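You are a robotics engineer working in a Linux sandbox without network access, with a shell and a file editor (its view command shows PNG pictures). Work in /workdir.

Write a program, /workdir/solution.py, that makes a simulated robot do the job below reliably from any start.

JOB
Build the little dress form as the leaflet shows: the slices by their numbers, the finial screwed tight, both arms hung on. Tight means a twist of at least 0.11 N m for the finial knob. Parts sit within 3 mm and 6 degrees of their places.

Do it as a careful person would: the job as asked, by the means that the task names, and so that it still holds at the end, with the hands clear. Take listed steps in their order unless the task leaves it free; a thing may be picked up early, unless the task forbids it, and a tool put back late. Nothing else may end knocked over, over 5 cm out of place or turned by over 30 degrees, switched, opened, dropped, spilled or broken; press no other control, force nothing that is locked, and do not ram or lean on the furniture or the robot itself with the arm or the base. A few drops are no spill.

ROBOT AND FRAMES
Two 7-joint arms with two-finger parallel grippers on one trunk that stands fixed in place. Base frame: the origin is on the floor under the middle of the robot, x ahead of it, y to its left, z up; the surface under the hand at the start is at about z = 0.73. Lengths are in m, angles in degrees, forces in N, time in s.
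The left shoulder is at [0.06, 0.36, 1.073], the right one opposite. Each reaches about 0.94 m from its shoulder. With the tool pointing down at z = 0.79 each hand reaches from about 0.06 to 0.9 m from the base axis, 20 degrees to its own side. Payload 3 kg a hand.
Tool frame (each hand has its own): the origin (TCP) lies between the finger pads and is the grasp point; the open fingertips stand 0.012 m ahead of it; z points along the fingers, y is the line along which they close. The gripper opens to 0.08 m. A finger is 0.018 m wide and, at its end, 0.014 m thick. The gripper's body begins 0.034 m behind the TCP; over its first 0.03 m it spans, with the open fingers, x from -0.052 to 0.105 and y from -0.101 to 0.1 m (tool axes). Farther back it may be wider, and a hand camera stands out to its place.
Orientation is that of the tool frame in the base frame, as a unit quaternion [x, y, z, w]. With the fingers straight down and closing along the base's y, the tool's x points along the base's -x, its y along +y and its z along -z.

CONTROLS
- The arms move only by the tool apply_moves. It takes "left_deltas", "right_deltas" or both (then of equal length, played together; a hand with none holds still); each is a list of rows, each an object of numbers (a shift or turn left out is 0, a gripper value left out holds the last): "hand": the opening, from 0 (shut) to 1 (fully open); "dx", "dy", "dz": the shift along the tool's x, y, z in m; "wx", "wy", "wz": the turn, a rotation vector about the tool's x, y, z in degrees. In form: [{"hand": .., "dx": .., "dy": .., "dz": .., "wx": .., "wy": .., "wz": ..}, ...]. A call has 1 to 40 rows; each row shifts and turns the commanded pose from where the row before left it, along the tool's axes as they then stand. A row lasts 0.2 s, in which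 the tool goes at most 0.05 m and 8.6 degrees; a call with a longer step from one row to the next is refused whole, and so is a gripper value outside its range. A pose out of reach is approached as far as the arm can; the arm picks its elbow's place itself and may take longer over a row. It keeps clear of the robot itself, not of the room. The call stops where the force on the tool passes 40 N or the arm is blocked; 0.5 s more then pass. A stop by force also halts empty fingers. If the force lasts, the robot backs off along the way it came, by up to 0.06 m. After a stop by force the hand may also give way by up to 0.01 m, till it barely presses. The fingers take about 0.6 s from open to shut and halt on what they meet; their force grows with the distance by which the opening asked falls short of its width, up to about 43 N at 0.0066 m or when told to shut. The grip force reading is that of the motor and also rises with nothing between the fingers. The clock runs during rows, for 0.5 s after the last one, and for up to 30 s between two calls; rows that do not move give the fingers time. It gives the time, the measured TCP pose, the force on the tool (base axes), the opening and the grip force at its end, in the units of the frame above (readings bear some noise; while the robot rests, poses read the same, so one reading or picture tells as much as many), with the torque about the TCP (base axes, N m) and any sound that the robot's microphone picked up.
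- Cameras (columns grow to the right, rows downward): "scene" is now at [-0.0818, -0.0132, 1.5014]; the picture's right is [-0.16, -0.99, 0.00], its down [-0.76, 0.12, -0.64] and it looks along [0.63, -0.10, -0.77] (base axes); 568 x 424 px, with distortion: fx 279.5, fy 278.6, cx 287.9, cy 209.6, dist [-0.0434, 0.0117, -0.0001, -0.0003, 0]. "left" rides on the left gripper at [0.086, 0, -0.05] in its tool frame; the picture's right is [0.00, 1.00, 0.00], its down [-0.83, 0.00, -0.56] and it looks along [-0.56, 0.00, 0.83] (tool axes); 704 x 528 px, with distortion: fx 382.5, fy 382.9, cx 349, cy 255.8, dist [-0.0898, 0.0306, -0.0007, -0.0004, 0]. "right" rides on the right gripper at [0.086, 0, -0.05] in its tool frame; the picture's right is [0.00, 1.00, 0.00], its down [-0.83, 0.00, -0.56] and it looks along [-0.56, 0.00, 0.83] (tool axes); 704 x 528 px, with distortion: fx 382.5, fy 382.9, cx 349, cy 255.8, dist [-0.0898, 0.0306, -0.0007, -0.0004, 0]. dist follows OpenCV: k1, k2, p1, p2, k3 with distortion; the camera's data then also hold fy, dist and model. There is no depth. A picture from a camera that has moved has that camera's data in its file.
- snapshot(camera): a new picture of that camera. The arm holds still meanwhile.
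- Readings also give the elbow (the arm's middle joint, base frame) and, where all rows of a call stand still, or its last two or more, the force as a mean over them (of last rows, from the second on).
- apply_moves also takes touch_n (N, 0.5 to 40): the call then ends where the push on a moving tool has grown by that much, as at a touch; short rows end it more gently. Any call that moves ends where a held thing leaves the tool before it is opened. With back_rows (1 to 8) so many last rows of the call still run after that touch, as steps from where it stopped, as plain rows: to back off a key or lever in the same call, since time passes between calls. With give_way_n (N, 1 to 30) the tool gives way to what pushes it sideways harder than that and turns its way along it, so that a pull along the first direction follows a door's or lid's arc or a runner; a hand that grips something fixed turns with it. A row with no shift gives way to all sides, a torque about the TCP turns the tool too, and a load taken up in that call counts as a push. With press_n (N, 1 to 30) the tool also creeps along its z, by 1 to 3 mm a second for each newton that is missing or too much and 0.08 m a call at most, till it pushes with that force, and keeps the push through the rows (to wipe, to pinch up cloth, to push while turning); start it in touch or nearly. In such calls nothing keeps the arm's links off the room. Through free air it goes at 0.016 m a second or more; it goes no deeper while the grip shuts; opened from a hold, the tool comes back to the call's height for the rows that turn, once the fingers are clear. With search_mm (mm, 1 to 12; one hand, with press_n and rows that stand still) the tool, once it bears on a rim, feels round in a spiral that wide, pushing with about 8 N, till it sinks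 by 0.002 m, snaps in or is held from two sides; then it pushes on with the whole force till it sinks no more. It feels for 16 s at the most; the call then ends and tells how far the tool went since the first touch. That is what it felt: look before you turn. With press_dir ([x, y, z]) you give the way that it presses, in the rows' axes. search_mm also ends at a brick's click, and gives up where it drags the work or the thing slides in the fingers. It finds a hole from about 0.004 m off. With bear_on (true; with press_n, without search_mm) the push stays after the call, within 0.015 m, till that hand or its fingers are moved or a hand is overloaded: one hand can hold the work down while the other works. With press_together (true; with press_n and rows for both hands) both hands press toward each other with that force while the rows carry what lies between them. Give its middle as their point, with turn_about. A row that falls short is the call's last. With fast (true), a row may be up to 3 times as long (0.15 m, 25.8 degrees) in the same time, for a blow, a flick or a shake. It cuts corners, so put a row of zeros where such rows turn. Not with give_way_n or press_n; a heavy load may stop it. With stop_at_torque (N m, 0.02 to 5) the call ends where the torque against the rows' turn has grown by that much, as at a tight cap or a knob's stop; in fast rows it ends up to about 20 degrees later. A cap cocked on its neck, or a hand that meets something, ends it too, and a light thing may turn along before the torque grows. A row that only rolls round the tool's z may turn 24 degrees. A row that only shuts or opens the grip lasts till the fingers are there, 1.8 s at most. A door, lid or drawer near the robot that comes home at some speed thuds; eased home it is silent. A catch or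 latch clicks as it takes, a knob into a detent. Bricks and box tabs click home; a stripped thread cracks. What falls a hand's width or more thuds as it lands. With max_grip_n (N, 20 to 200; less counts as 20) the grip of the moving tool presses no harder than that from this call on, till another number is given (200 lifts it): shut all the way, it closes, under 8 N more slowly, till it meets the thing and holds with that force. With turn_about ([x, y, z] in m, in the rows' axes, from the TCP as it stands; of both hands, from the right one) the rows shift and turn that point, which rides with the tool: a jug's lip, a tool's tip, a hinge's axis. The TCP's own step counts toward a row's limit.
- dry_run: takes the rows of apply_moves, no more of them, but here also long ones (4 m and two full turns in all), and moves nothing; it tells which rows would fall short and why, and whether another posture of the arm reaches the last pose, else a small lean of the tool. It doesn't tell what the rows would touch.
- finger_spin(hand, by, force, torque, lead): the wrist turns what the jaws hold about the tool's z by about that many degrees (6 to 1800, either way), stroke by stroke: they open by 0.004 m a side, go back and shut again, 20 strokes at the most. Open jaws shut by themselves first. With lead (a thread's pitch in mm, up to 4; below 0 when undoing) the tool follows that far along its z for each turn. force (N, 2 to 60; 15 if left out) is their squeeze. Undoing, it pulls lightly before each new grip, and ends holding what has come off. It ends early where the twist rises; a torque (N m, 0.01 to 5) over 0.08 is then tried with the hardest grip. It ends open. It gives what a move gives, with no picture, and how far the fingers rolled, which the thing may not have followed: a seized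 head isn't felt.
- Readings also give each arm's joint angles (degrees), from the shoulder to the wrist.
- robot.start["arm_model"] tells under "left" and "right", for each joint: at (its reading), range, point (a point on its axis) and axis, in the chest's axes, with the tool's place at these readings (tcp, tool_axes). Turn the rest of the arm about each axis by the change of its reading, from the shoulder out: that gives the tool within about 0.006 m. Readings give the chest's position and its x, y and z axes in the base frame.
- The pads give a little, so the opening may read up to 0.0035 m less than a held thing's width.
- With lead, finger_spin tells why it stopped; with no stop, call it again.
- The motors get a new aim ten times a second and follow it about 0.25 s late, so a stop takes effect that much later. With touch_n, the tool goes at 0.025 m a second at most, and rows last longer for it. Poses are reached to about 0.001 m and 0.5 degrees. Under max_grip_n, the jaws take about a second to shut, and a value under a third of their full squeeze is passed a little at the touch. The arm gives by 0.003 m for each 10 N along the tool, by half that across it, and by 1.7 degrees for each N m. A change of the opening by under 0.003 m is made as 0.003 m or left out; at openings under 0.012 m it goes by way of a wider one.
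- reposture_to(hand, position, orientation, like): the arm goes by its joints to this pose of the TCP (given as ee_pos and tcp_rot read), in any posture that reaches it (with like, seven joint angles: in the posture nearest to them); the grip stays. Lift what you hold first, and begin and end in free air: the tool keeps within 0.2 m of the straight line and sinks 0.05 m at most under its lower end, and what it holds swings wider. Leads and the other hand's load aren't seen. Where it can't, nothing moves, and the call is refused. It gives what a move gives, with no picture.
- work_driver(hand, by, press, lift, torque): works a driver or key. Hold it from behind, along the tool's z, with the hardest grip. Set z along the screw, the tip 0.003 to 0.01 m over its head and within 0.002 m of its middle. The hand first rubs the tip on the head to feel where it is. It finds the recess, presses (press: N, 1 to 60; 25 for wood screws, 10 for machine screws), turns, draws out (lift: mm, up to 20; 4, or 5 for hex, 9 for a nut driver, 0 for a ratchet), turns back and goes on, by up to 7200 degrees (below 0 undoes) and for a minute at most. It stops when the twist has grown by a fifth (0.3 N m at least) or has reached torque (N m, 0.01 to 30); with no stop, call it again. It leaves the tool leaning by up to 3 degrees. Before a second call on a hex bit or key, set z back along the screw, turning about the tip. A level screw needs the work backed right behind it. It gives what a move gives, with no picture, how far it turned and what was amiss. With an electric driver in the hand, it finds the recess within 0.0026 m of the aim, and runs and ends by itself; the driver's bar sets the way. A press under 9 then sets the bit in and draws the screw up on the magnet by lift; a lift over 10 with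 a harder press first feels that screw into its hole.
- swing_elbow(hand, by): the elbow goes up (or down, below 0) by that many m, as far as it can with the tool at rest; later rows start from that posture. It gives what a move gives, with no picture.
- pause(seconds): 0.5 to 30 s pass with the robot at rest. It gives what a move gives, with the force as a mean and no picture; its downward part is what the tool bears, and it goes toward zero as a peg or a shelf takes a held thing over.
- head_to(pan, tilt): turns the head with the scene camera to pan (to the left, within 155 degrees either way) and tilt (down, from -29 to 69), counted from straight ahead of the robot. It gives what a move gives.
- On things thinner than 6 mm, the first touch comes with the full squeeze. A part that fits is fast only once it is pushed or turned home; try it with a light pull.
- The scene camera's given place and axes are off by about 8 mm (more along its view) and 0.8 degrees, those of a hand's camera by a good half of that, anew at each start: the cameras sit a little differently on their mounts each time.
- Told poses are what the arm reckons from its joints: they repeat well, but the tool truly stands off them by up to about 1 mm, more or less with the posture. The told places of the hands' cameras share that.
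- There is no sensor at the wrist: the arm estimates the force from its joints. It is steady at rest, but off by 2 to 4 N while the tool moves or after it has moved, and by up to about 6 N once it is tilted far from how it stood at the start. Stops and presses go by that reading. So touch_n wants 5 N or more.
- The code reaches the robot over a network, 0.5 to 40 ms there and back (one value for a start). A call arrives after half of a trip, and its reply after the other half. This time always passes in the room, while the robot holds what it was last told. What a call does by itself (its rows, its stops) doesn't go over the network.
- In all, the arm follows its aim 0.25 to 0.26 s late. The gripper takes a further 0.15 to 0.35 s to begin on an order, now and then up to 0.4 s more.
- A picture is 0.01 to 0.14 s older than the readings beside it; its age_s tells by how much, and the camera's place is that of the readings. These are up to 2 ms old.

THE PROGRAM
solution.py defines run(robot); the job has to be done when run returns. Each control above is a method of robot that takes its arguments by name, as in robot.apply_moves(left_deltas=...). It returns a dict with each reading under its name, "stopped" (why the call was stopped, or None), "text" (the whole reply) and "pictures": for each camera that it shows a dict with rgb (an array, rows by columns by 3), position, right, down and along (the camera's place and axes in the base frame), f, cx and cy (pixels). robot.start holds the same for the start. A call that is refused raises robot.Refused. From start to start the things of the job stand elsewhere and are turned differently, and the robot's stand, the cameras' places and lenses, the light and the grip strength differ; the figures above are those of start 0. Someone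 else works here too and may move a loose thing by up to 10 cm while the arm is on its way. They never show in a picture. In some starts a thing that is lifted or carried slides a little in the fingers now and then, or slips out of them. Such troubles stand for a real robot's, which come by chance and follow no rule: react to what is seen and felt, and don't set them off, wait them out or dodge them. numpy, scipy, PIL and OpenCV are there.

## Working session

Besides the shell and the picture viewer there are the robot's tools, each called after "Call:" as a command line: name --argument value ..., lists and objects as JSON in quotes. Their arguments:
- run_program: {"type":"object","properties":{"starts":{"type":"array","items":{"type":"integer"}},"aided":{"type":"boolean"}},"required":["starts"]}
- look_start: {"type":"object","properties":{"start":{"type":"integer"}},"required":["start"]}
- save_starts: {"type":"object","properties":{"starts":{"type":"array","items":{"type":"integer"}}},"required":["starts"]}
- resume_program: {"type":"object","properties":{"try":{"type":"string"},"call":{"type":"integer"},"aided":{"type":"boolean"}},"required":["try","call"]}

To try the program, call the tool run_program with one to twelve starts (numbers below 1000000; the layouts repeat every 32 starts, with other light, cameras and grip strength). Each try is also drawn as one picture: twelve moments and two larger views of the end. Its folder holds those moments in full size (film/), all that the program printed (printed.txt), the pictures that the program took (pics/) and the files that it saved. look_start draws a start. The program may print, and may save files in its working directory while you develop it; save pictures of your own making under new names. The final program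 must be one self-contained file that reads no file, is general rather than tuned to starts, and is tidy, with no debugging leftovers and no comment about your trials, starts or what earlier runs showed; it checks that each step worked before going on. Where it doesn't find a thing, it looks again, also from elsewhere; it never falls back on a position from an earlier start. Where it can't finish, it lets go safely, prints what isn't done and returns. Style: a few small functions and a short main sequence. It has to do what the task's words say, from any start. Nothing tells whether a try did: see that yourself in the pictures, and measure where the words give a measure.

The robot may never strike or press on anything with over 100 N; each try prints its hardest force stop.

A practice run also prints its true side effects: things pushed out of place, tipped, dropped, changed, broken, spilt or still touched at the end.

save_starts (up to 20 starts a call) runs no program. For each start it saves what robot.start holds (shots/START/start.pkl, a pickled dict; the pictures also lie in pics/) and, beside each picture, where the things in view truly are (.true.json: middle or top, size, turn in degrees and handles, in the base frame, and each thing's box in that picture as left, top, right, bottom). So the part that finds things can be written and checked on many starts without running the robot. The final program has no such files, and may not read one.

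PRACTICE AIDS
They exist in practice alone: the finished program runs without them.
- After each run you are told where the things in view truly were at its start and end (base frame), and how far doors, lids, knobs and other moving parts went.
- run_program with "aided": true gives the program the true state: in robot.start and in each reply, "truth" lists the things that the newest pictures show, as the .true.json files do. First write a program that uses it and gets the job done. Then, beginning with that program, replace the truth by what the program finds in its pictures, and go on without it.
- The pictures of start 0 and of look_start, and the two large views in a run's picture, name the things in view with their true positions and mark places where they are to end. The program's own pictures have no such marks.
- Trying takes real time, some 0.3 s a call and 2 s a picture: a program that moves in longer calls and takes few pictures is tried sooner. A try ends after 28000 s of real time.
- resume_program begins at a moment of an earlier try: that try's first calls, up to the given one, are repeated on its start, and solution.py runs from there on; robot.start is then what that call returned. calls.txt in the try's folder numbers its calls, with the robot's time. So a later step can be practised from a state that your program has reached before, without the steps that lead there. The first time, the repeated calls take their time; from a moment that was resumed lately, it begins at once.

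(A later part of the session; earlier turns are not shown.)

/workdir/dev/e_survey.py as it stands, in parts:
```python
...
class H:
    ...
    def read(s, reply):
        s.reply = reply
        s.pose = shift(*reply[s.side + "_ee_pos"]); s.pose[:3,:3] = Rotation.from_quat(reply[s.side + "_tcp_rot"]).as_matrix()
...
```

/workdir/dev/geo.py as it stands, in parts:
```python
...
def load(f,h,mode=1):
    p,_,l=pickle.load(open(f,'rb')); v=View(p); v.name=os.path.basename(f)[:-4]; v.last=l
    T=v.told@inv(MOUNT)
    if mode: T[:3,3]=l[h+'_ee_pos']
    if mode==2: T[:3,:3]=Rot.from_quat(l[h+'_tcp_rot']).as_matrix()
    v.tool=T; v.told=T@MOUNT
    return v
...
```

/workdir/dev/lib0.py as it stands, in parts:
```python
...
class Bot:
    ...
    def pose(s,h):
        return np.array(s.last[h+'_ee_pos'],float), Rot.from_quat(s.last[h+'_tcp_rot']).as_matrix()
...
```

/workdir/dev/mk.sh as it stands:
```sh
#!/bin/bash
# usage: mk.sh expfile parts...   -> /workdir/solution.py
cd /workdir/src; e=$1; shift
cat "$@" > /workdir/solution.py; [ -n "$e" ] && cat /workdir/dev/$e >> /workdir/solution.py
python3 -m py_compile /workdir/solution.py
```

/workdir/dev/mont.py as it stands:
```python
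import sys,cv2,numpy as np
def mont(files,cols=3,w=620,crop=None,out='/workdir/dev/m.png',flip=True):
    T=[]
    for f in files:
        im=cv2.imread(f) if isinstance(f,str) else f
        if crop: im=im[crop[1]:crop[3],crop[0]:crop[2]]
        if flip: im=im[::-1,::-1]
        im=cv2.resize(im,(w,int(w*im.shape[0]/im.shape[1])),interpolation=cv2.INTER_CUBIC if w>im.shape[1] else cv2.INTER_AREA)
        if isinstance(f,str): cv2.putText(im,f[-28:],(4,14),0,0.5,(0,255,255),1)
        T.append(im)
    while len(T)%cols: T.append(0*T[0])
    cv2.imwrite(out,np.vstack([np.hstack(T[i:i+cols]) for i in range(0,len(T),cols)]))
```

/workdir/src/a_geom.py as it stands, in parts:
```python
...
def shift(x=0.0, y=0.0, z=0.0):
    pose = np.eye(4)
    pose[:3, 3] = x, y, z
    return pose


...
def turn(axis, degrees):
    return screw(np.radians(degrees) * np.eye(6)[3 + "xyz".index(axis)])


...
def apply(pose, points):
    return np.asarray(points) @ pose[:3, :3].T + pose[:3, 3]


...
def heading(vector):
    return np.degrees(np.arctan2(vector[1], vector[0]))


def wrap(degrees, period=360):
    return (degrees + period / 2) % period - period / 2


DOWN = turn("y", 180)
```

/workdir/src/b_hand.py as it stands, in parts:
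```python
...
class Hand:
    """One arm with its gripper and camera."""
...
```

View /workdir/runs/008_start1/film.png

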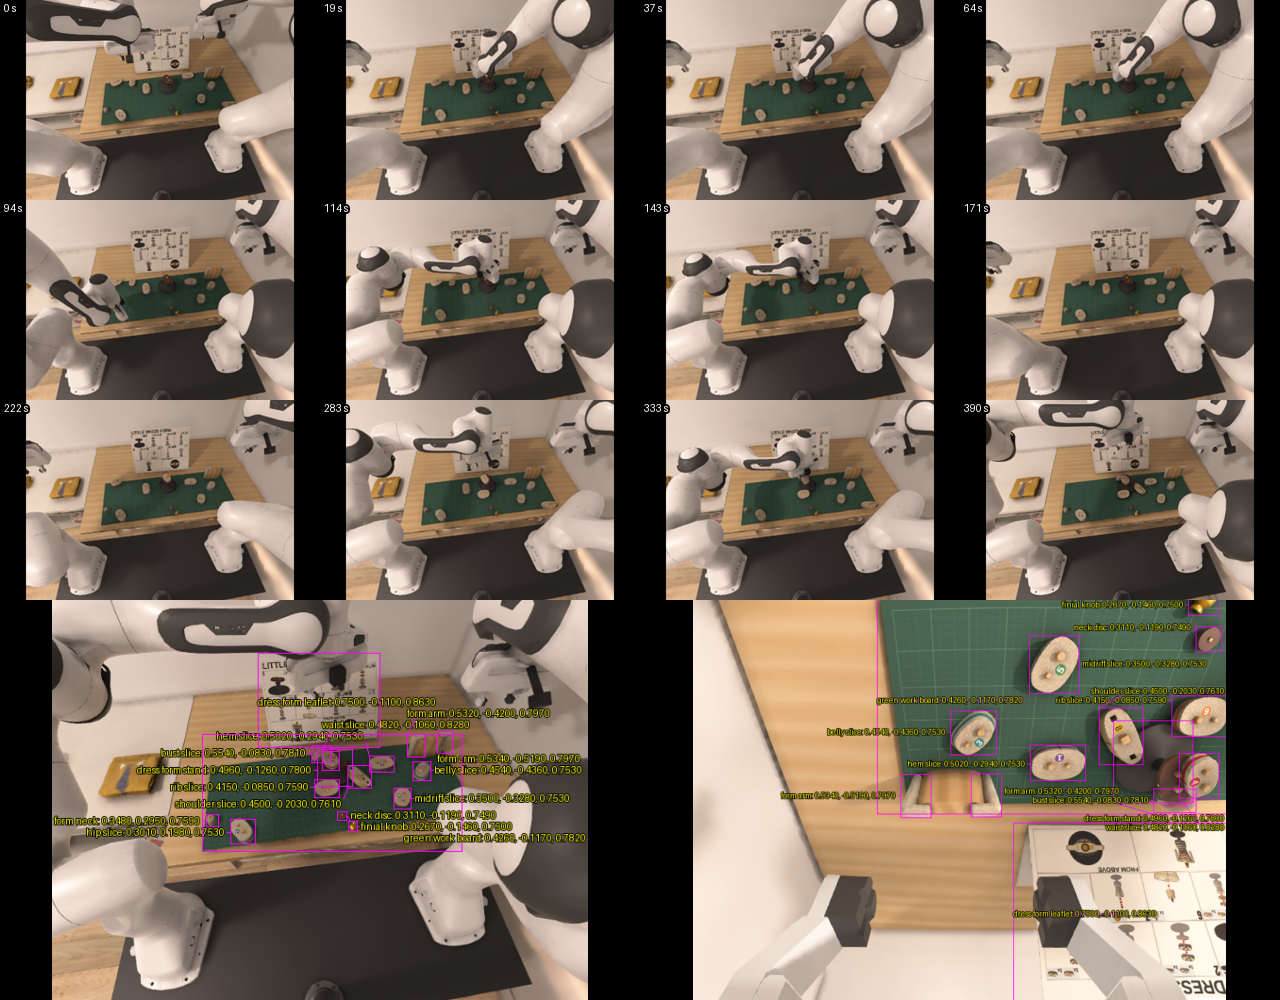

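```bash
cd /workdir/runs/008_start1; grep -m2 "stopped in" log.txt | cut -c100-500; tail -n +69 log.txt | grep -v -E "^hover -?[12]|^hover 0 -?[12]|  touch|  press" | cut -c1-330 | head -70; cat pics/*left.json | head -30; ls pics | head -20
```

```text
opped in row 5 (right hand): the force on the tool changed by as much as was asked; the commanded pose now lies on the row's line, as far along as the tool got
pped in row 8 (right hand): the force on the tool changed by as much as was asked; the commanded pose now lies on the row's line, as far along as the tool got
== belly right peg 11.7468063590035 -138.21583737875352
grip right err [-0.3  0.1  0.1] F [-3.6  3.5  4.1] M [-0.58, -0.4, 0.12] gap 0.0 15.9 t 179.4 
TRAVEL right err [ 1.79 -1.42  3.1 ] F [-1.2  0.2 -0.5] M [-0.16, -0.21, 0.04] gap 0.0 16.6 t 184.4 
[-16.5, 6.8, 44.0, 137.3, -6.2, 38.1, 97.3]
over right err [ 1.79 -1.42  3.1 ] F [-1.2  0.2 -0.5] M [-0.16, -0.21, 0.04] gap 0.0 16.6 t 184.4 
inhand [-252.3  181.5 -148.1   -0.7    0.9  111.1] 0
hover 0 0 right err [ 1.79 -1.02  3.3 ] F [ 0.9 -1.1  1.1] M [-0.01, 0.12, 0.14] gap 0.0 16.6 t 185.6 
[{'name': 'belly slice', 'centre': [0.454, -0.436, 0.753], 'size': [0.08, 0.052, 0.028], 'yaw': 136.0, 'tilt': 0, 'foot_top_z': [0.739, 0.767]}] [{'name': 'dress form stand', 'centre': [0.496, -0.126, 0.78], 'size': [0.13, 0.13, 0.083], 'yaw': 25.0, 'tilt': 0, 'foot_top_z': [0.739, 0.822]}]
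== waist left side 60.64602795977544 118.12321312579786
TRAVEL left err [ 0.26  0.95 -5.6 ] F [ 2.  -0.7  0.8] M [0.19, 0.26, 0.0] gap 0.0774 0.1 t 202.0 
[65.6, 36.5, -37.0, 124.6, 42.0, 31.8, -12.9]
grip left err [ 1.26  1.55 -1.9 ] F [-1.7 -1.7  7. ] M [0.42, -0.07, 0.08] gap 0.0406 20.7 t 205.3 
TRAVEL left err [ 0.08  0.58 -6.3 ] F [-0.3 -1.1  0.6] M [0.17, 0.04, 0.03] gap 0.0406 20.5 t 208.7 
[89.3, 39.6, -48.0, 101.1, 34.8, 55.7, 52.2]
over left err [ 0.08  0.58 -6.3 ] F [-0.3 -1.1  0.6] M [0.17, 0.04, 0.03] gap 0.0406 20.5 t 208.7 
inhand [-0.3 -0.5  3.3 -0.4  0.   0.9] 3
hover 0 0 left err [-0.12  1.38 -6.  ] F [-1.5 -1.9  0.3] M [0.36, -0.14, 0.04] gap 0.0406 20.7 t 209.9 
[{'name': 'waist slice', 'centre': [0.492, -0.118, 0.834], 'size': [0.066, 0.044, 0.028], 'yaw': 27.0, 'tilt': 18, 'foot_top_z': [0.813, 0.855]}] [{'name': 'dress form stand', 'centre': [0.496, -0.126, 0.78], 'size': [0.13, 0.13, 0.083], 'yaw': 25.0, 'tilt': 0, 'foot_top_z': [0.739, 0.822]}]
TRAVEL left err [ 0.7  1.  -3. ] F [ 0.1  0.3 -0.4] M [0.09, -0.01, 0.06] gap 0.0566 0.0 t 221.8 
[54.9, -78.3, -47.3, 146.3, -47.0, 101.2, 30.3]
== midriff right peg 12.881551912296658 -138.21583737875352
grip right err [-0.69 -0.24 38.2 ] F [-0.3  0.  -0.1] M [-0.08, 0.04, 0.28] gap 0.0 14.4 t 230.0 
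TRAVEL right err [-0.21 -0.22 38.  ] F [ 0.1 -0.5  0.7] M [-0.11, -0.1, 0.06] gap 0.0 15.4 t 236.3 
[48.4, -3.4, -20.2, 134.4, -1.4, 49.0, 93.9]
over right err [-0.21 -0.22 38.  ] F [ 0.1 -0.5  0.7] M [-0.11, -0.1, 0.06] gap 0.0 15.4 t 236.3 
inhand [-249.   -44.2 -223.    -0.     0.3  128.7] 0
hover 0 0 right err [-1.10e-01 -2.00e-02  3.81e+01] F [0.3 1.  0.9] M [-0.08, 0.0, 0.31] gap 0.0 14.1 t 237.6 
  search right err [  0.19  -0.52 -68.7 ] F [ 0.9 -0.8  0.6] M [-0.18, 0.14, 0.44] gap 0.0 14.4 t 254.4 
time: 254.4
left_ee_pos: [0.3606, 0.4607, 1.1171]
left_tcp_rot: [0.001, 1.0, -0.004, 0.002]
left_ft_force: [0.5, -2.0, 0.5]
left_mean force: [0.42, -2.03, 0.65]
left_wrist_torque: [0.3, 0.08, -0.01]
left_finger_gap: 0.0566
left_grip_force: 0.1
left_joint angles: [54.8, -78.1, -47.3, 146.3, -46.9, 101.0, 30.2]
left_elbow: [-0.0619, 0.638, 1.1931]
right_ee_pos: [0.4971, -0.1261, 0.8583]
right_tcp_ro
[{'name': 'midriff slice', 'centre': [0.35, -0.328, 0.753], 'size': [0.074, 0.052, 0.028], 'yaw': 154.0, 'tilt': 0, 'foot_top_z': [0.739, 0.767]}] [{'name': 'dress form stand', 'centre': [0.496, -0.126, 0.78], 'size': [0.13, 0.13, 0.083], 'yaw': 25.0, 'tilt': 0, 'foot_top_z': [0.739, 0.822]}]
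TRAVEL right err [-2.5  1.4 -1.3] F [ 1.4 -1.3  0. ] M [-0.03, 0.44, -0.02] gap 0.016 0.0 t 261.2 
[34.2, -61.0, -38.9, 149.1, -33.5, 86.1, 15.6]
== rib left side -7.5848410043331285 118.1929155979202
grip left err [ 1.54 -1.3  -0.6 ] F [-0.4 -0.9  3.5] M [0.1, 0.02, 0.08] gap 0.0525 20.9 t 269.8 
TRAVEL left err [ 6.22 32.27 14.8 ] F [ 0.1 -2.  -1.2] M [0.24, 0.13, 0.0] gap 0.0525 21.3 t 274.0 
[163.6, -68.1, -92.0, 100.6, -69.2, 83.8, 99.8]
over left err [ 6.22 32.27 14.8 ] F [ 0.1 -2.  -1.2] M [0.24, 0.13, 0.0] gap 0.0525 21.3 t 274.0 
inhand [-0.7 -0.6  1.2  0.5 -0.4 -0.1] 1
hover 0 0 left err [ 6.12 31.97 15.6 ] F [-0.7 -1.   1.2] M [0.17, 0.02, 0.06] gap 0.0525 20.8 t 275.2 
[{'name': 'rib slice', 'centre': [0.415, -0.085, 0.759], 'size': [0.08, 0.058, 0.028], 'yaw': -90.0, 'tilt': 12, 'foot_top_z': [0.736, 0.781]}] [{'name': 'dress form stand', 'centre': [0.496, -0.126, 0.78], 'size': [0.13, 0.13, 0.083], 'yaw': 25.0, 'tilt': 0, 'foot_top_z': [0.739, 0.822]}]
== bust left side -96.85174761249698 -61.83869790605502
grip left err [-0.7   0.55 -0.1 ] F [ 0.3 -0.6  0.7] M [0.01, 0.08, 0.02] gap 0.0509 20.0 t 294.6 
TRAVEL left err [-2.45 29.94 15.9 ] F [ 0.8  1.  -0.7] M [-0.15, 0.22, 0.04] gap 0.0509 20.0 t 297.2 
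[163.6, -68.5, -89.0, 100.2, -68.4, 87.1, -75.8]
over left err [-2.45 29.94 15.9 ] F [ 0.8  1.  -0.7] M [-0.15, 0.22, 0.04] gap 0.0509 20.0 t 297.2 
inhand [-0.5  1.7  1.1 -0.1 -0.1  0.3] 1
hover 0 0 left err [  0.35  29.04 -95.9 ] F [ 0.2 -1.9 -3. ] M [0.06, 0.19, -0.04] gap 0.0506 19.8 t 351.0 
[{'name': 'bust slice', 'centre': [0.555, -0.084, 0.781], 'size': [0.092, 0.058, 0.028], 'yaw': 63.0, 'tilt': 67, 'foot_top_z': [0.726, 0.835]}] [{'name': 'dress form stand', 'centre': [0.496, -0.126, 0.78], 'size': [0.13, 0.13, 0.083], 'yaw': 25.0, 'tilt': 0, 'foot_top_z': [0.739, 0.822]}]
TRAVEL left err [ 137.9 -559.3  -42. ] F [ 0.6 -2.1  0.5] M [0.23, 0.04, -0.05] gap 0.0666 0.1 t 360.7 
[164.1, -50.0, -93.7, 95.1, -50.0, 83.2, -81.8]
== shoulder right side 71.38509967585179 -48.222332902971914
TRAVEL right err [-2.    1.66 -2.  ] F [0.3 1.4 1.2] M [-0.38, -0.01, 0.05] gap 0.0774 0.1 t 369.8 
[-92.9, -78.6, 107.3, 170.9, 105.5, 75.8, -168.9]
grip right err [-1.9   1.16 -0.3 ] F [0.7 2.8 5.6] M [-0.17, 0.02, 0.12] gap 0.0416 20.9 t 373.1 
TRAVEL right err [-43.5 -72.3  13.5] F [ 0.9  1.3 -1.2] M [-0.28, 0.04, 0.12] gap 0.0416 21.0 t 378.1 
[-38.0, -32.1, 58.6, 144.7, 32.4, 57.6, -39.1]
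over right err [-43.5 -72.3  13.5] F [ 0.9  1.3 -1.2] M [-0.28, 0.04, 0.12] gap 0.0416 21.0 t 378.1 
inhand [-1.4  0.6  1.5  0.2 -0.2  0.3] 3
hover 0 0 right err [-43.5 -72.4  14. ] F [ 0.3  1.2 -0.2] M [-0.16, -0.09, 0.15] gap 0.0416 20.7 t 379.3 
{"position": [0.3198, 0.0567, 1.1461], "right": [0.0001, 1.0, 0.0006], "down": [0.8279, -0.0004, 0.5609], "along": [0.5609, 0.0004, -0.8279], "f": 382.5, "cx": 349.0, "cy": 255.8, "fy": 382.9, "dist": [-0.0898, 0.0306, -0.0007, -0.0004, 0], "model": "radial", "age_s": 0.025}{"position": [0.2496, 0.269, 0.8618], "right": [0.8214, 0.5704, -0.0034], "down": [0.4741, -0.6792, 0.5603], "along": [0.3173, -0.4619, -0.8283], "f": 382.5, "cx": 349.0, "cy": 255.8, "fy": 382.9, "dist": [-0.0898, 0.0306, -0.0007, -0.0004, 0], "model": "radial", "age_s": 0.042}{"position": [0.2502, 0.269, 0.8607], "right": [0.8216, 0.5701, -0.0039], "down": [0.4738, -0.6792, 0.5604], "along": [0.3168, -0.4624, -0.8282], "f": 382.5, "cx": 349.0, "cy": 255.8, "fy": 382.9, "dist": [-0.0898, 0.0306, -0.0007, -0.0004, 0], "model": "radial", "age_s": 0.045}{"position": [0.5374, -0.1677, 0.9857], "right": [-0.7752, -0.6318, 0.0006], "down": [-0.5233, 0.6427, 0.5595], "along": [-0.3539, 0.4333, -0.8289], "f": 382.5, "cx": 349.0, "cy": 255.8, "fy": 382.9, "dist": [-0.0898, 0.0306, -0.0007, -0.0004, 0], "model": "radial", "age_s": 0.015}{"position": [0.5389, -0.1692, 0.8762], "right": [-0.7961, -0.6051, 0.0026], "down": [-0.5005, 0.6608, 0.5594], "along": [-0.3402, 0.444, -0.829], "f": 382.5, "cx": 349.0, "cy": 255.8, "fy": 382.9, "dist": [-0.0898, 0.0306, -0.0007, -0.0004, 0], "model": "radial", "age_s": 0.035}{"position": [0.539, -0.169, 0.9222], "right": [-0.7959, -0.6054, 0.0017], "down": [-0.5011, 0.6603, 0.5594], "along": [-0.3397, 0.4444, -0.8289], "f": 382.5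, "cx": 349.0, "cy": 255.8, "fy": 382.9, "dist": [-0.0898, 0.0306, -0.0007, -0.0004, 0], "model": "radial", "age_s": 0.014}{"position": [0.4658, 0.14, 0.8374], "right": [0.1734, 0.9848, 0.0041], "down": [0.8135, -0.1456, 0.563], "along": [0.5552, -0.0943, -0.8264], "f": 382.5, "cx": 349.0, "cy": 255.8, "fy": 382.9, "dist": [-0.0898, 0.0306, -0.0007, -0.0004, 0], "model": "radial", "age_s": 0.028}{"position": [0.4669, 0.1406, 0.8009], "right": [0.1733, 0.9849, -0.0013], "down": [0.8155, -0.1428, 0.5608], "along": [0.5522, -0.0983, -0.8279], "f": 382.5, "cx": 349.0, "cy": 255.8, "fy": 382.9, "dist": [-0.0898, 0.0306, -0.0007, -0.0004, 0], "model": "radial", "age_s": 0.044}{"position": [0.4179, -0.1627, 0.9621], "right": [-0.4219, 0.9066, 0.0061], "down": [0.7517, 0.346, 0.5614], "along": [0.5069, 0.2415, -0.8275], "f": 382.5, "cx": 349.0, "cy": 255.8, "fy": 382.9, "dist": [-0.0898, 0.0306, -0.0007, -0.0004, 0], "model": "radial", "age_s": 0.043}{"position": [0.4177, -0.1618, 0.91], "right": [-0.4216, 0.9068, 0.0063], "down": [0.752, 0.3456, 0.5613], "along": [0.5069, 0.2413, -0.8276], "f": 382.5, "cx": 349.0, "cy": 255.8, "fy": 382.9, "dist": [-0.0898, 0.0306, -0.0007, -0.0004, 0], "model": "radial", "age_s": 0.018}{"position": [0.4177, -0.1615, 0.9596], "right": [-0.4222, 0.9065, 0.0035], "down": [0.7505, 0.3473, 0.5624], "along": [0.5085, 0.2401, -0.8269], "f": 382.5, "cx": 349.0, "cy": 255.8, "fy": 382.9, "dist": [-0.0898, 0.0306, -0.0007, -0.0004, 0], "model": "radial", "age_s": 0.021}{"position": [0.5317, 0.318, 0.8408], "right": [0.9145, 0.4048, 0.0014], "down": [0.3322, -0.7525, 0.5687], "along": [0.2312, -0.5196, -0.8226], "f": 382.5, "cx": 349.0, "cy": 255.8, "fy": 382.9, "dist": [-0.0898, 0.0306, -0.0007, -0.0004, 0], "model": "radial", "age_s": 0.045}{"position":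 [0.5321, 0.3173, 0.8017], "right": [0.9141, 0.4055, 0.0035], "down": [0.3316, -0.7523, 0.5693], "along": [0.2334, -0.5193, -0.8221], "f": 382.5, "cx": 349.0, "cy": 255.8, "fy": 382.9, "dist": [-0.0898, 0.0306, -0.0007, -0.0004, 0], "model": "radial", "age_s": 0.018}{"position": [0.4203, -0.1218, 1.0225], "right": [-0.2929, 0.9561, -0.0085], "down": [0.7869, 0.246, 0.5659], "along": [0.5431, 0.1591, -0.8244], "f": 382.5, "cx": 349.0, "cy": 255.8, "fy": 382.9, "dist": [-0.0898, 0.0306, -0.0007, -0.0004, 0], "model": "radial", "age_s": 0.038}{"position": [0.4207, -0.1213, 0.9578], "right": [-0.292, 0.9564, -0.0096], "down": [0.787, 0.2459, 0.5658], "along": [0.5435, 0.1577, -0.8244], "f": 382.5, "cx": 349.0, "cy": 255.8, "fy": 382.9, "dist": [-0.0898, 0.0306, -0.0007, -0.0004, 0], "model": "radial", "age_s": 0.035}{"position": [0.4211, -0.1219, 1.0075], "right": [-0.292, 0.9564, -0.0091], "down": [0.7871, 0.2457, 0.5658], "along": [0.5433, 0.158, -0.8245], "f": 382.5, "cx": 349.0, "cy": 255.8, "fy": 382.9, "dist": [-0.0898, 0.0306, -0.0007, -0.0004, 0], "model": "radial", "age_s": 0.038}{"position": [0.5685, 0.0283, 0.8429], "right": [0.0054, -1.0, -0.0055], "down": [-0.8224, -0.0075, 0.5689], "along": [-0.5689, 0.0014, -0.8224], "f": 382.5, "cx": 349.0, "cy": 255.8, "fy": 382.9, "dist": [-0.0898, 0.0306, -0.0007, -0.0004, 0], "model": "radial", "age_s": 0.033}{"position": [0.5684, 0.0283, 0.8023], "right": [0.0053, -1.0, -0.0059], "down": [-0.8225, -0.0078, 0.5687], "along": [-0.5687, 0.0018, -0.8225], "f": 382.5, "cx": 349.0, "cy": 255.8, "fy": 382.9, "dist": [-0.0898, 0.0306, -0.0007, -0.0004, 0], "model": "radial", "age_s": 0.04}{"position": [0.5747, -0.0673, 1.0439], "right": [0.3533, -0.9355, 0.0004], "down": [-0.7707, -0.2908, 0.567], "along": [-0.5303, -0.2006, -0.8238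], "f": 382.5, "cx": 349.0, "cy": 255.8, "fy": 382.9, "dist": [-0.0898, 0.0306, -0.0007, -0.0004, 0], "model": "radial", "age_s": 0.027}{"position": [0.5777, -0.0654, 0.9031], "right": [0.378, -0.9257, 0.0123], "down": [-0.7638, -0.3043, 0.5692], "along": [-0.5232, -0.2245, -0.8221], "f": 382.5, "cx": 349.0, "cy": 255.8, "fy": 382.9, "dist": [-0.0898, 0.0306, -0.0007, -0.0004, 0], "model": "radial", "age_s": 0.016}{"position": [0.5769, -0.0659, 0.949], "right": [0.3779, -0.9258, 0.0103], "down": [-0.7634, -0.3053, 0.5693], "along": [-0.5239, -0.223, -0.8221], "f": 382.5, "cx": 349.0, "cy": 255.8, "fy": 382.9, "dist": [-0.0898, 0.0306, -0.0007, -0.0004, 0], "model": "radial", "age_s": 0.044}000_left.json
000_left.png
000_right.json
000_right.png
000_scene.json
000_scene.png
004_scene.json
004_scene.png
008_right.json
008_right.png
011_right.json
011_right.png
014_right.json
014_right.png
059_right.json
059_right.png
062_right.json
062_right.png
067_left.json
067_left.png
```

```bash
cd /workdir; sed -n 63,72p runs/008_start1/calls.txt; cat > dev/e_t.py <<'E'
def brief(r): return " | ".join(l for l in r["text"].split("\n") if not l.startswith(("right_", "chest", "head")))
def run(robot):
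    h = Hand(robot, "left") if "left_ee_pos" in robot.start else None
    print(robot.start.keys())
    print(robot.dry_run(left_deltas=[{"dz": 0.04}]))
    r = robot.apply_moves(left_deltas=[{"dz": 0.02}] * 2 + [{"dz": 0}] * 2); print(brief(r))
    r = robot.apply_moves(left_deltas=[{"dz": 0.02}] + [{"dz": 0}] * 2); print(brief(r))
E
dev/mk.sh x_common.py a_geom.py b_hand.py; cat dev/e_t.py >> solution.py; cd dev; python3 -c "
from mont import mont
mont(['../runs/008_start1/%s.png'%n for n in ('belly_pre','belly_grip','waist_grip','rib_grip','shoulder_grip','shoulder_over')])"
```

```text
63 109.5 s apply_moves
64 110.2 s apply_moves
65 112.3 s apply_moves
66 114.5 s apply_moves
67 116.0 s apply_moves
68 116.8 s apply_moves
69 118.9 s apply_moves
70 121.0 s apply_moves
71 122.6 s apply_moves
72 123.3 s apply_moves
```

Call:
resume_program --try "008_start1" --call 66 --aided true

```text
start 1: the program ran to its end; ended at 116 s after 3 calls; force stops 3, the hardest at 56 N; side effects: df stand is still touched; picture: runs/009_start1/film.png
truly, at the start (base frame, m): dress form stand middle [0.496, -0.126, 0.78], turned 25.0 degrees; hem slice middle [0.563, -0.288, 0.753], turned -84.0 degrees; hip slice middle [0.301, 0.198, 0.753], turned -145.0 degrees; belly slice middle [0.453, -0.436, 0.753], turned 136.0 degrees; waist slice middle [0.551, 0.124, 0.753], turned -10.0 degrees; midriff slice middle [0.349, -0.327, 0.753], turned 154.0 degrees; rib slice middle [0.566, 0.239, 0.753], turned -66.0 degrees; bust slice middle [0.483, 0.026, 0.753], turned 0.0 degrees; shoulder slice middle [0.285, -0.497, 0.754], turned 85.0 degrees; form neck middle [0.347, 0.295, 0.759], turned -70.0 degrees; neck disc middle [0.311, -0.119, 0.749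], turned -89.0 degrees; form arm middle [0.534, -0.519, 0.797], turned -89.0 degrees; form arm middle [0.531, -0.42, 0.797], turned 91.0 degrees; finial knob middle [0.267, -0.148, 0.75], turned -32.0 degrees; green work board middle [0.426, -0.116, 0.782], turned -89.0 degrees; dress form leaflet middle [0.75, -0.11, 0.863], turned -91.0 degrees
truly, at the end (base frame, m): dress form stand middle [0.496, -0.126, 0.78], turned 25.0 degrees; hem slice middle [0.502, -0.294, 0.753], turned -88.0 degrees; hip slice middle [0.301, 0.198, 0.753], turned -145.0 degrees; belly slice middle [0.454, -0.436, 0.753], turned 136.0 degrees; waist slice middle [0.551, 0.124, 0.753], turned -10.0 degrees; midriff slice middle [0.349, -0.327, 0.753], turned 154.0 degrees; rib slice middle [0.566, 0.239, 0.753], turned -66.0 degrees; bust slice middle [0.483, 0.026, 0.753], turned 0.0 degrees; shoulder slice middle [0.285, -0.497, 0.754], turned 85.0 degrees; form neck middle [0.348, 0.295, 0.759], turned -70.0 degrees; neck disc middle [0.311, -0.119, 0.749], turned -89.0 degrees; form arm middle [0.534, -0.519, 0.797], turned -89.0 degrees; form arm middle [0.532, -0.42, 0.797], turned 91.0 degrees; finial knob middle [0.268, -0.146, 0.75], turned 58.0 degrees; green work board middle [0.426, -0.116, 0.782], turned -89.0 degrees; dress form leaflet middle [0.75, -0.11, 0.863], turned -91.0 degrees
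me': 'bust slice', 'centre': [0.483, 0.026, 0.753], 'size': [0.092, 0.058, 0.028], 'yaw': 0.0, 'tilt': 0, 'foot_top_z': [0.739, 0.767]}, {'name': 'shoulder slice', 'centre': [0.285, -0.497, 0.754], 'size': [0.1, 0.049, 0.03], 'yaw': 85.0, 'tilt': 0, 'foot_top_z': [0.739, 0.769]}, {'name': 'form neck', 'centre': [0.348, 0.295, 0.759], 'size': [0.031, 0.031, 0.04], 'yaw': -70.0, 'tilt': 0, 'foot_top_z': [0.739, 0.779]}, {'name': 'neck disc', 'centre': [0.311, -0.119, 0.749], 'size': [0.029, 0.029, 0.005], 'yaw': -89.0, 'tilt': 0, 'foot_top_z': [0.747, 0.752]}, {'name': 'form arm', 'centre': [0.534, -0.519, 0.797], 'size': [0.044, 0.021, 0.096], 'yaw': -89.0, 'tilt': 3, 'foot_top_z': [0.748, 0.846]}, {'name': 'form arm', 'centre': [0.532, -0.42, 0.797], 'size': [0.044, 0.021, 0.096], 'yaw': 91.0, 'tilt': 3, 'foot_top_z': [0.748, 0.846]}, {'name': 'finial knob', 'centre': [0.268, -0.146, 0.75], 'size': [0.022, 0.022, 0.029], 'yaw': 58.0, 'tilt': 90, 'foot_top_z': [0.737, 0.762]}, {'name': 'green work board', 'centre': [0.426, -0.116, 0.782], 'size': [0.88, 0.33, 0.104], 'yaw': -89.0, 'tilt': 0, 'foot_top_z': [0.73, 0.834]}, {'name': 'dress form leaflet', 'centre': [0.75, -0.11, 0.863], 'size': [0.42, 0.193, 0.265], 'yaw': -91.0, 'tilt': 0, 'foot_top_z': [0.73, 0.995]}], 'pictures': {}}
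time: 115.6 | left_ee_pos: [0.4865, -0.0995, 0.8273] | left_tcp_rot: [0.904, -0.428, 0.006, 0.005] | left_ft_force: [0.2, -1.6, 1.8] | left_wrist_torque: [0.23, 0.11, 0.01] | left_finger_gap: 0.0102 | left_grip_force: 0.0 | left_joint angles: [163.2, -97.0, -90.5, 104.5, -97.2, 90.5, -143.1] | left_elbow: [0.3841, 0.3719, 1.0338] | left joints allow a turn about the tool's z of: [60.0, -260.0] | stops so far: 2, the hardest at 56 N | stopped in row 3 (left hand): the force on the tool passed its limit at 56 N (the readings are from after the stop); the commanded pose is now the measured one
time: 116.2 | left_ee_pos: [0.4864, -0.0996, 0.8261] | left_tcp_rot: [0.904, -0.428, 0.005, 0.005] | left_ft_force: [-0.3, -1.0, 0.3] | left_wrist_torque: [0.14, 0.04, 0.08] | left_finger_gap: 0.0086 | left_grip_force: 2.0 | left_joint angles: [163.2, -97.0, -90.5, 104.4, -97.2, 90.4, -143.1] | left_elbow: [0.3841, 0.3719, 1.0338] | left joints allow a turn about the tool's z of: [60.0, -260.0] | stops so far: 3, the hardest at 56 N | stopped in row 1 (left hand): the force on the tool passed its limit at 40 N (the readings are from after the stop); the commanded pose is now the measured one
```

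View /workdir/dev/m.png

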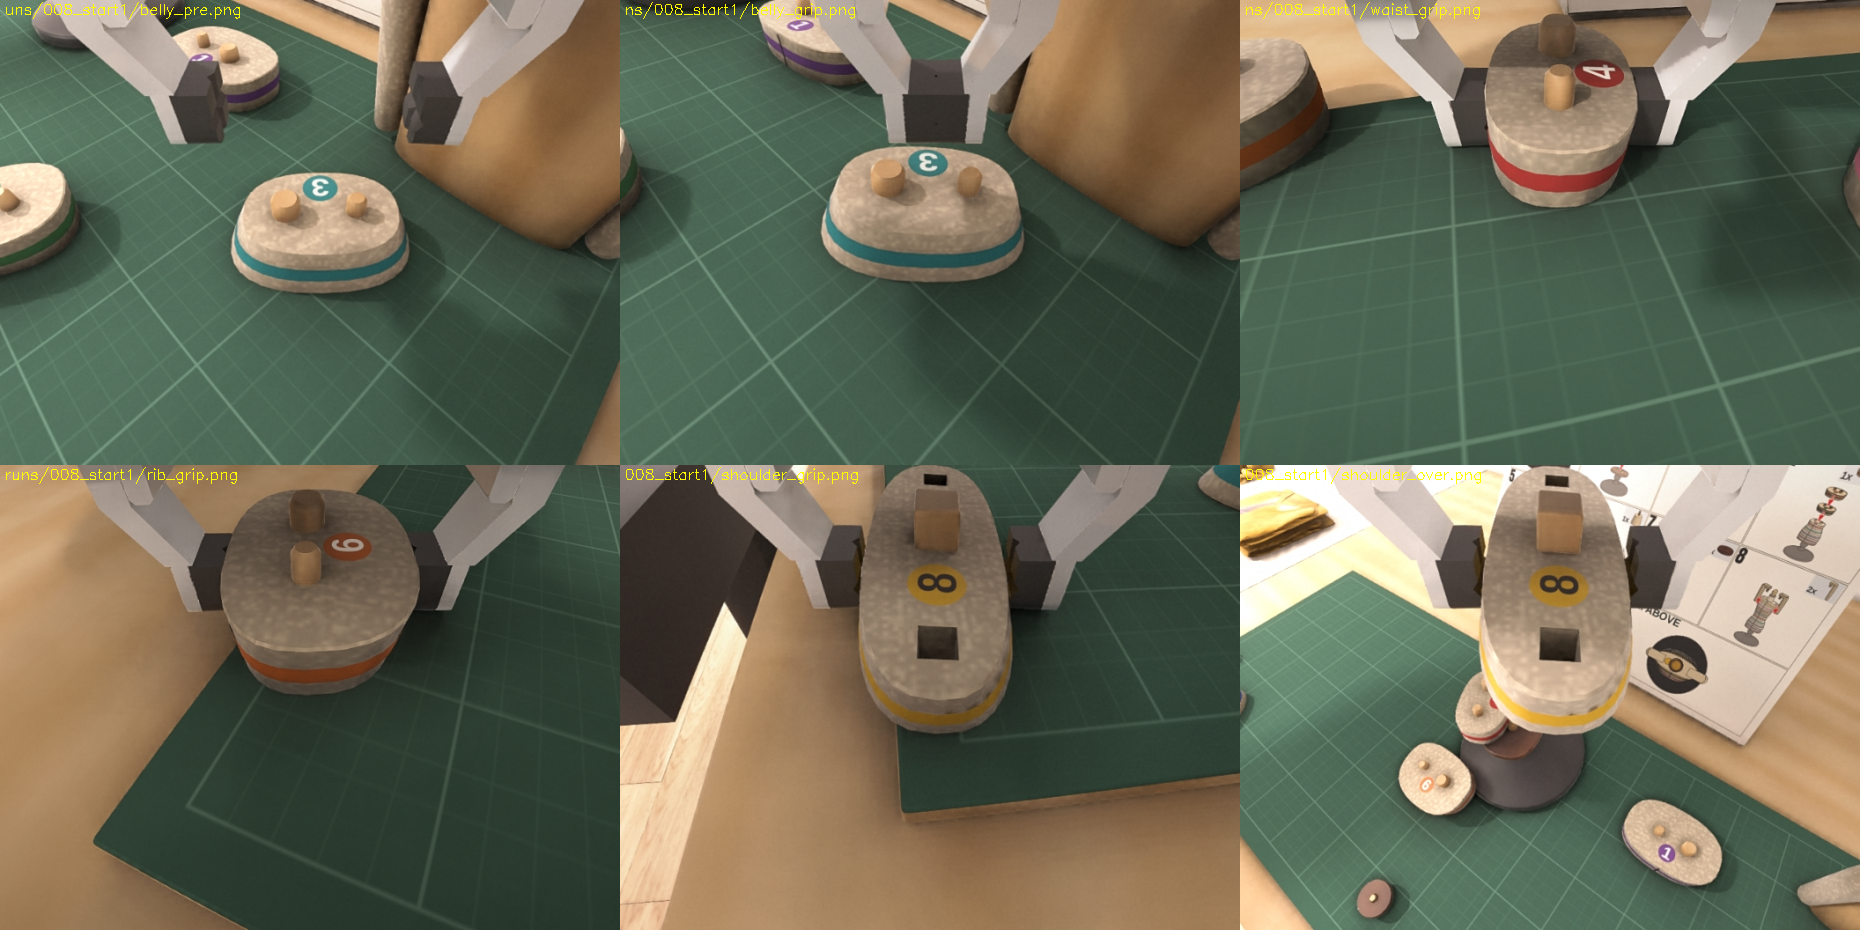

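```bash
cd /workdir; sed -n 48,56p runs/008_start1/calls.txt; cat > dev/e_t.py <<'E'
def brief(r): return " | ".join(l for l in r["text"].split("\n") if not l.startswith(("right_", "chest", "head")))
def run(robot):
    print(robot.dry_run(left_deltas=[{"dz": 0.04}])["text"])
    r = robot.apply_moves(left_deltas=[{"dz": 0.02}] * 2 + [{"dz": 0}] * 2); print(brief(r))
    r = robot.apply_moves(left_deltas=[{"dz": 0}] * 2); print(brief(r))
E
dev/mk.sh x_common.py a_geom.py b_hand.py; cat dev/e_t.py >> solution.py; grep -n "snapshot" runs/008_start1/calls.txt | head -8
```

```text
48 78.8 s apply_moves
49 80.2 s apply_moves
50 80.2 s snapshot
51 88.4 s apply_moves
52 89.4 s apply_moves
53 93.0 s apply_moves
54 93.1 s snapshot
55 93.8 s apply_moves
56 95.4 s apply_moves
3:3 5.8 s snapshot
6:6 10.9 s snapshot
9:9 13.9 s snapshot
11:11 18.9 s snapshot
47:47 77.2 s snapshot
50:50 80.2 s snapshot
54:54 93.1 s snapshot
57:57 95.4 s snapshot
```

Call:
resume_program --try "008_start1" --call 54

```text
start 1: the program ran to its end; ended at 95 s after 3 calls; force stops 1, the hardest at 40 N; side effects: none; picture: runs/010_start1/film.png
truly, at the start (base frame, m): dress form stand middle [0.496, -0.126, 0.78], turned 25.0 degrees; hem slice middle [0.563, -0.288, 0.753], turned -84.0 degrees; hip slice middle [0.301, 0.198, 0.753], turned -145.0 degrees; belly slice middle [0.453, -0.436, 0.753], turned 136.0 degrees; waist slice middle [0.551, 0.124, 0.753], turned -10.0 degrees; midriff slice middle [0.349, -0.327, 0.753], turned 154.0 degrees; rib slice middle [0.566, 0.239, 0.753], turned -66.0 degrees; bust slice middle [0.483, 0.026, 0.753], turned 0.0 degrees; shoulder slice middle [0.285, -0.497, 0.754], turned 85.0 degrees; form neck middle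 [0.347, 0.295, 0.759], turned -70.0 degrees; neck disc middle [0.311, -0.119, 0.749], turned -89.0 degrees; form arm middle [0.534, -0.519, 0.797], turned -89.0 degrees; form arm middle [0.531, -0.42, 0.797], turned 91.0 degrees; finial knob middle [0.267, -0.148, 0.75], turned -32.0 degrees; green work board middle [0.426, -0.116, 0.782], turned -89.0 degrees; dress form leaflet middle [0.75, -0.11, 0.863], turned -91.0 degrees
truly, at the end (base frame, m): dress form stand middle [0.496, -0.126, 0.78], turned 25.0 degrees; hem slice middle [0.502, -0.294, 0.753], turned -88.0 degrees; hip slice middle [0.301, 0.198, 0.753], turned -145.0 degrees; belly slice middle [0.454, -0.436, 0.753], turned 136.0 degrees; waist slice middle [0.551, 0.124, 0.753], turned -10.0 degrees; midriff slice middle [0.349, -0.327, 0.753], turned 154.0 degrees; rib slice middle [0.566, 0.239, 0.753], turned -66.0 degrees; bust slice middle [0.483, 0.026, 0.753], turned 0.0 degrees; shoulder slice middle [0.285, -0.497, 0.754], turned 85.0 degrees; form neck middle [0.348, 0.295, 0.759], turned -70.0 degrees; neck disc middle [0.311, -0.119, 0.749], turned -89.0 degrees; form arm middle [0.534, -0.519, 0.797], turned -89.0 degrees; form arm middle [0.532, -0.42, 0.797], turned 91.0 degrees; finial knob middle [0.268, -0.146, 0.75], turned 58.0 degrees; green work board middle [0.426, -0.116, 0.782], turned -89.0 degrees
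left hand would fall short: row 1 (row 1: joint 4 at its end (1 is at the shoulder); short by 0.039 m and 0.0 degrees; another posture of the arm reaches the last pose)
time: 93.9 | left_ee_pos: [0.299, 0.1981, 0.8113] | left_tcp_rot: [0.463, 0.886, 0.0, -0.001] | left_ft_force: [0.1, -0.6, 0.3] | left_wrist_torque: [0.02, 0.02, 0.01] | left_finger_gap: 0.055 | left_grip_force: 0.1 | left_joint angles: [105.3, -3.2, -79.1, 173.9, -24.4, 7.5, -4.8] | left_elbow: [0.139, 0.3411, 1.389] | left hand out of reach, approached as far as the arm can: row 1 (row 1: joint 4 at its end (1 is at the shoulder); short by 0.019 m and 0.0 degrees) | left joints allow a turn about the tool's z of: [10.0, -120.0] | stops so far: 1, the hardest at 40 N
time: 94.8 | left_ee_pos: [0.299, 0.1983, 0.8113] | left_tcp_rot: [0.463, 0.886, 0.0, -0.001] | left_ft_force: [0.2, -0.5, 0.3] | left_mean force: [0.18, -0.45, 0.27] | left_wrist_torque: [-0.01, 0.03, 0.01] | left_finger_gap: 0.055 | left_grip_force: 0.1 | left_joint angles: [105.3, -3.2, -79.1, 173.9, -24.4, 7.5, -4.8] | left_elbow: [0.139, 0.3411, 1.389] | left joints allow a turn about the tool's z of: [10.0, -120.0] | stops so far: 1, the hardest at 40 N
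```

```bash
cd /workdir; cat > src/b_hand.py <<'E'


# ---------------------------------------------------------------- the arms' kinematics

JOINT_RANGE = np.array([[-164, -99, -164, 6, -164, -33, -209], [164, 99, 164, 174, 164, 179, 119]])
JOINT_MARGIN = np.array([10, 8, 10, 3, 10, 8, 9])
UPPER_ARM, FOREARM, WRIST = (0.0825, 0, 0.316), (-0.0825, 0, 0.384), (-0.088, 0, 0.207)


class Arm:
    """Joint angles (degrees, as they read) and poses of one arm."""

    def __init__(self, sign):
        self.sign = sign
        self.shoulder = np.array([0.06, 0.36 * sign, 1.073])
        self.mirror = np.array([-sign, 1, -sign, 1, -sign, 1, -sign])

    def forward(self, joints):
        """The poses of the elbow, the wrist and the tool."""
        q = joints * self.mirror
        elbow = (shift(*self.shoulder) @ turn("z", q[0]) @ turn("y", q[1]) @ turn("z", q[2])
                 @ shift(*UPPER_ARM) @ turn("y", q[3]))
        wrist = elbow @ shift(*FOREARM) @ turn("z", q[4]) @ turn("y", q[5])
        return elbow, wrist, wrist @ shift(*WRIST) @ turn("z", q[6])

    def solutions(self, pose, rolls):
        """All postures that reach the pose with these last joint angles; NaN where there is none."""
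        def about(axis, angles):
            return Rotation.from_rotvec(np.outer(np.nan_to_num(angles), np.eye(3)[axis]))

        q7 = np.tile(np.radians(rolls), 2)
        wrist = Rotation.from_matrix(pose[:3, :3]) * about(2, -q7)
        line = wrist.inv().apply(pose[:3, 3] - self.shoulder) - WRIST
        upper, fore = norm(UPPER_ARM), norm(FOREARM)
        with np.errstate(invalid="ignore"):
            bend = np.arccos(((line ** 2).sum(1) - upper ** 2 - fore ** 2) / (2 * upper * fore))
            q4 = bend + np.arctan2(UPPER_ARM[0], UPPER_ARM[2]) - np.arctan2(FOREARM[0], FOREARM[2])
            reach = about(1, -q4).apply(UPPER_ARM) + FOREARM
            q5 = np.arcsin(-line[:, 1] / reach[:, 0])
        q5[len(rolls):] = np.pi - q5[len(rolls):]
        q6 = np.arctan2(reach[:, 0] * np.cos(q5), reach[:, 2]) - np.arctan2(line[:, 0], line[:, 2])
        m = (wrist * about(1, -q6) * about(2, -q5) * about(1, -q4)).as_matrix()
        q = np.degrees(np.c_[np.arctan2(m[:, 1, 2], m[:, 0, 2]), np.arccos(np.clip(m[:, 2, 2], -1, 1)),
                             np.arctan2(m[:, 2, 1], -m[:, 2, 0]), q4, q5, q6, q7])
        q = np.r_[q, q * [1, -1, 1, 1, 1, 1, 1] + [180, 0, 180, 0, 0, 0, 0]] * self.mirror
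        return wrap(q - JOINT_RANGE.mean(0)) + JOINT_RANGE.mean(0)

    def postures(self, poses):
        """The easiest postures for a short straight move through the poses, and their strain."""
        outward = (poses[0][:3, 3] - self.shoulder) @ poses[0][:3, :3]
        rolls = 180 - heading(outward) + np.arange(-180, 180, 3)
        q = np.array([self.solutions(pose, rolls) for pose in poses])
        room = np.minimum(q - JOINT_RANGE[0], JOINT_RANGE[1] - q) - JOINT_MARGIN
        with np.errstate(invalid="ignore"):
            fine = (room > 0).all((0, 2)) & (q[..., 3] > 40).all(0) & (np.ptp(q, axis=0) < 50).all(1)
        strain = (abs(q[..., [2, 4]]).sum(2) / 100 + np.exp(-room.clip(0) / 8).sum(2)).max(0)
        best = np.argmin(np.where(fine, strain, np.inf))
        return (q[:, best], strain[best]) if fine[best] else (None, np.inf)
E
cat > dev/t2.py <<'E'
exec(open('../src/a_geom.py').read()+open('../src/b_hand.py').read())
import pickle,time
np.set_printoptions(suppress=True,precision=1,linewidth=200)
s=pickle.load(open('../shots/0/start.pkl','rb'))
for side,sg in (('left',1),('right',-1)):
    a=Arm(sg); T=a.forward(np.array(s[side+'_joint angles']))[2]; print(T.round(4)[:3,3].tolist(), s[side+'_ee_pos'])
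    print(a.postures([T]), s[side+'_joint angles'])
a=Arm(-1)
print(a.forward(np.array([-92.9, -78.6, 107.3, 170.9, 105.5, 75.8, -168.9]))[2].round(3).tolist())
t=time.time()
for r in (0.18,0.2,0.22,0.25,0.28,0.3,0.33,0.36,0.4,0.5,0.6,0.7,0.76,0.78,0.8):
    P=shift(0.06+r,-0.36,0.753)@DOWN
    q,c=a.postures([shift(z=0.06)@P,P]); print(r,None if q is None else (q[0],q[1],a.forward(q[0])[0][:3,3].round(2).tolist()),round(c,2))
    if q is not None: assert abs(a.forward(q[1])[2]-P).max()<1e-6
print(time.time()-t)
E
cd dev; python3 t2.py
```

```text
[0.6791, 0.1315, 1.0512] [0.6795, 0.1326, 1.0518]
(array([[20. , 20.6,  0.3, 93.5,  0. , 66.1, 20.3]]), np.float64(0.0028292428851617924)) [18.0, 20.6, 2.6, 93.5, -0.9, 66.1, 20.8]
[0.4242, -0.3489, 1.0618] [0.4244, -0.3487, 1.0618]
(array([[  1.8, -32.3,  -0. , 151.5,   0. ,  60.8,   1.7]]), np.float64(0.0882261958188169)) [0.9, -32.3, 0.8, 151.5, 0.5, 60.8, 1.3]
[[-0.089, -0.996, 0.003, 0.282], [-0.996, 0.089, -0.004, -0.495], [0.004, -0.004, -1.0, 0.791], [0.0, 0.0, 0.0, 1.0]]
0.18 None inf
0.2 (array([ -37.1,    8.8,   47.8,  162.3,  150.7,  -13.4, -141. ]), array([   9.9,   19.8,    1.6,  159.2,  152.4,   -1.2, -141. ]), [0.18, -0.37, 1.38]) 3.22
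0.22 (array([ -41. ,   12. ,   53. ,  160.1,  142.4,  -15.8, -132. ]), array([   7.9,   20.6,    4.9,  157.1,  144.5,   -3. , -132. ]), [0.19, -0.39, 1.37]) 2.76
0.25 (array([ -40.9,   16.3,   52.4,  155.4,  137.8,  -19.3, -129. ]), array([   0.3,   22.6,   11.5,  152.6,  139.8,   -6.8, -129. ]), [0.21, -0.4, 1.36]) 2.67
0.28 (array([113.5,  68.3, -80.5, 168.3,  94.7,  66.8, -54. ]), array([111.9,  82.8, -65.3, 164.9, 112.2,  76.7, -54. ]), [0.02, -0.05, 1.18]) 2.61
0.3 (array([110.5,  74.8, -79.9, 165. ,  95.7,  72.7, -54. ]), array([108.9,  85.1, -66.6, 161.8, 110.9,  78.1, -54. ]), [0.03, -0.04, 1.14]) 2.57
0.33 (array([  0. ,   2.6,   0. , 167.8,   0. ,   9.6,   0. ]), array([  0. ,  18.2,   0. , 164.4,   0. ,  -2.6,   0. ]), [0.16, -0.36, 1.38]) 0.69
0.36 (array([  0. ,   5.7,   0. , 162.6,   0. ,  11.7,   0. ]), array([  0. ,  19.7,   0. , 159.5,   0. ,   0.8,   0. ]), [0.17, -0.36, 1.38]) 0.36
0.4 (array([  0. ,   9.7,   0. , 155.6,   0. ,  14.7,   0. ]), array([  0. ,  22. ,   0. , 152.8,   0. ,   5.2,   0. ]), [0.19, -0.36, 1.37]) 0.15
0.5 (array([  0. ,  20.1,   0. , 136.9,   0. ,  23. ,   0. ]), array([  0. ,  29.6,   0. , 134.6,   0. ,  15.8,   0. ]), [0.25, -0.36, 1.34]) 0.02
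0.6 (array([  0. ,  31.6,   0. , 115.9,   0. ,  32.6,   0. ]), array([  0. ,  39.4,   0. , 113.6,   0. ,  27. ,   0. ]), [0.3, -0.36, 1.3]) 0.0
0.7 (array([ 0. , 45.6,  0. , 89.8,  0. , 44.6,  0. ]), array([ 0. , 52.5,  0. , 87.2,  0. , 40.2,  0. ]), [0.34, -0.36, 1.24]) 0.01
0.76 (array([ 0. , 57.4,  0. , 67.8,  0. , 54.8,  0. ]), array([ 0. , 64.4,  0. , 64.3,  0. , 51.4,  0. ]), [0.37, -0.36, 1.17]) 0.04
0.78 (array([ 0. , 63. ,  0. , 57.4,  0. , 59.6,  0. ]), array([ 0. , 70.5,  0. , 52.7,  0. , 56.8,  0. ]), [0.38, -0.36, 1.14]) 0.08
0.8 None inf
0.06936788558959961<string>:106: RuntimeWarning: divide by zero encountered in divide
```

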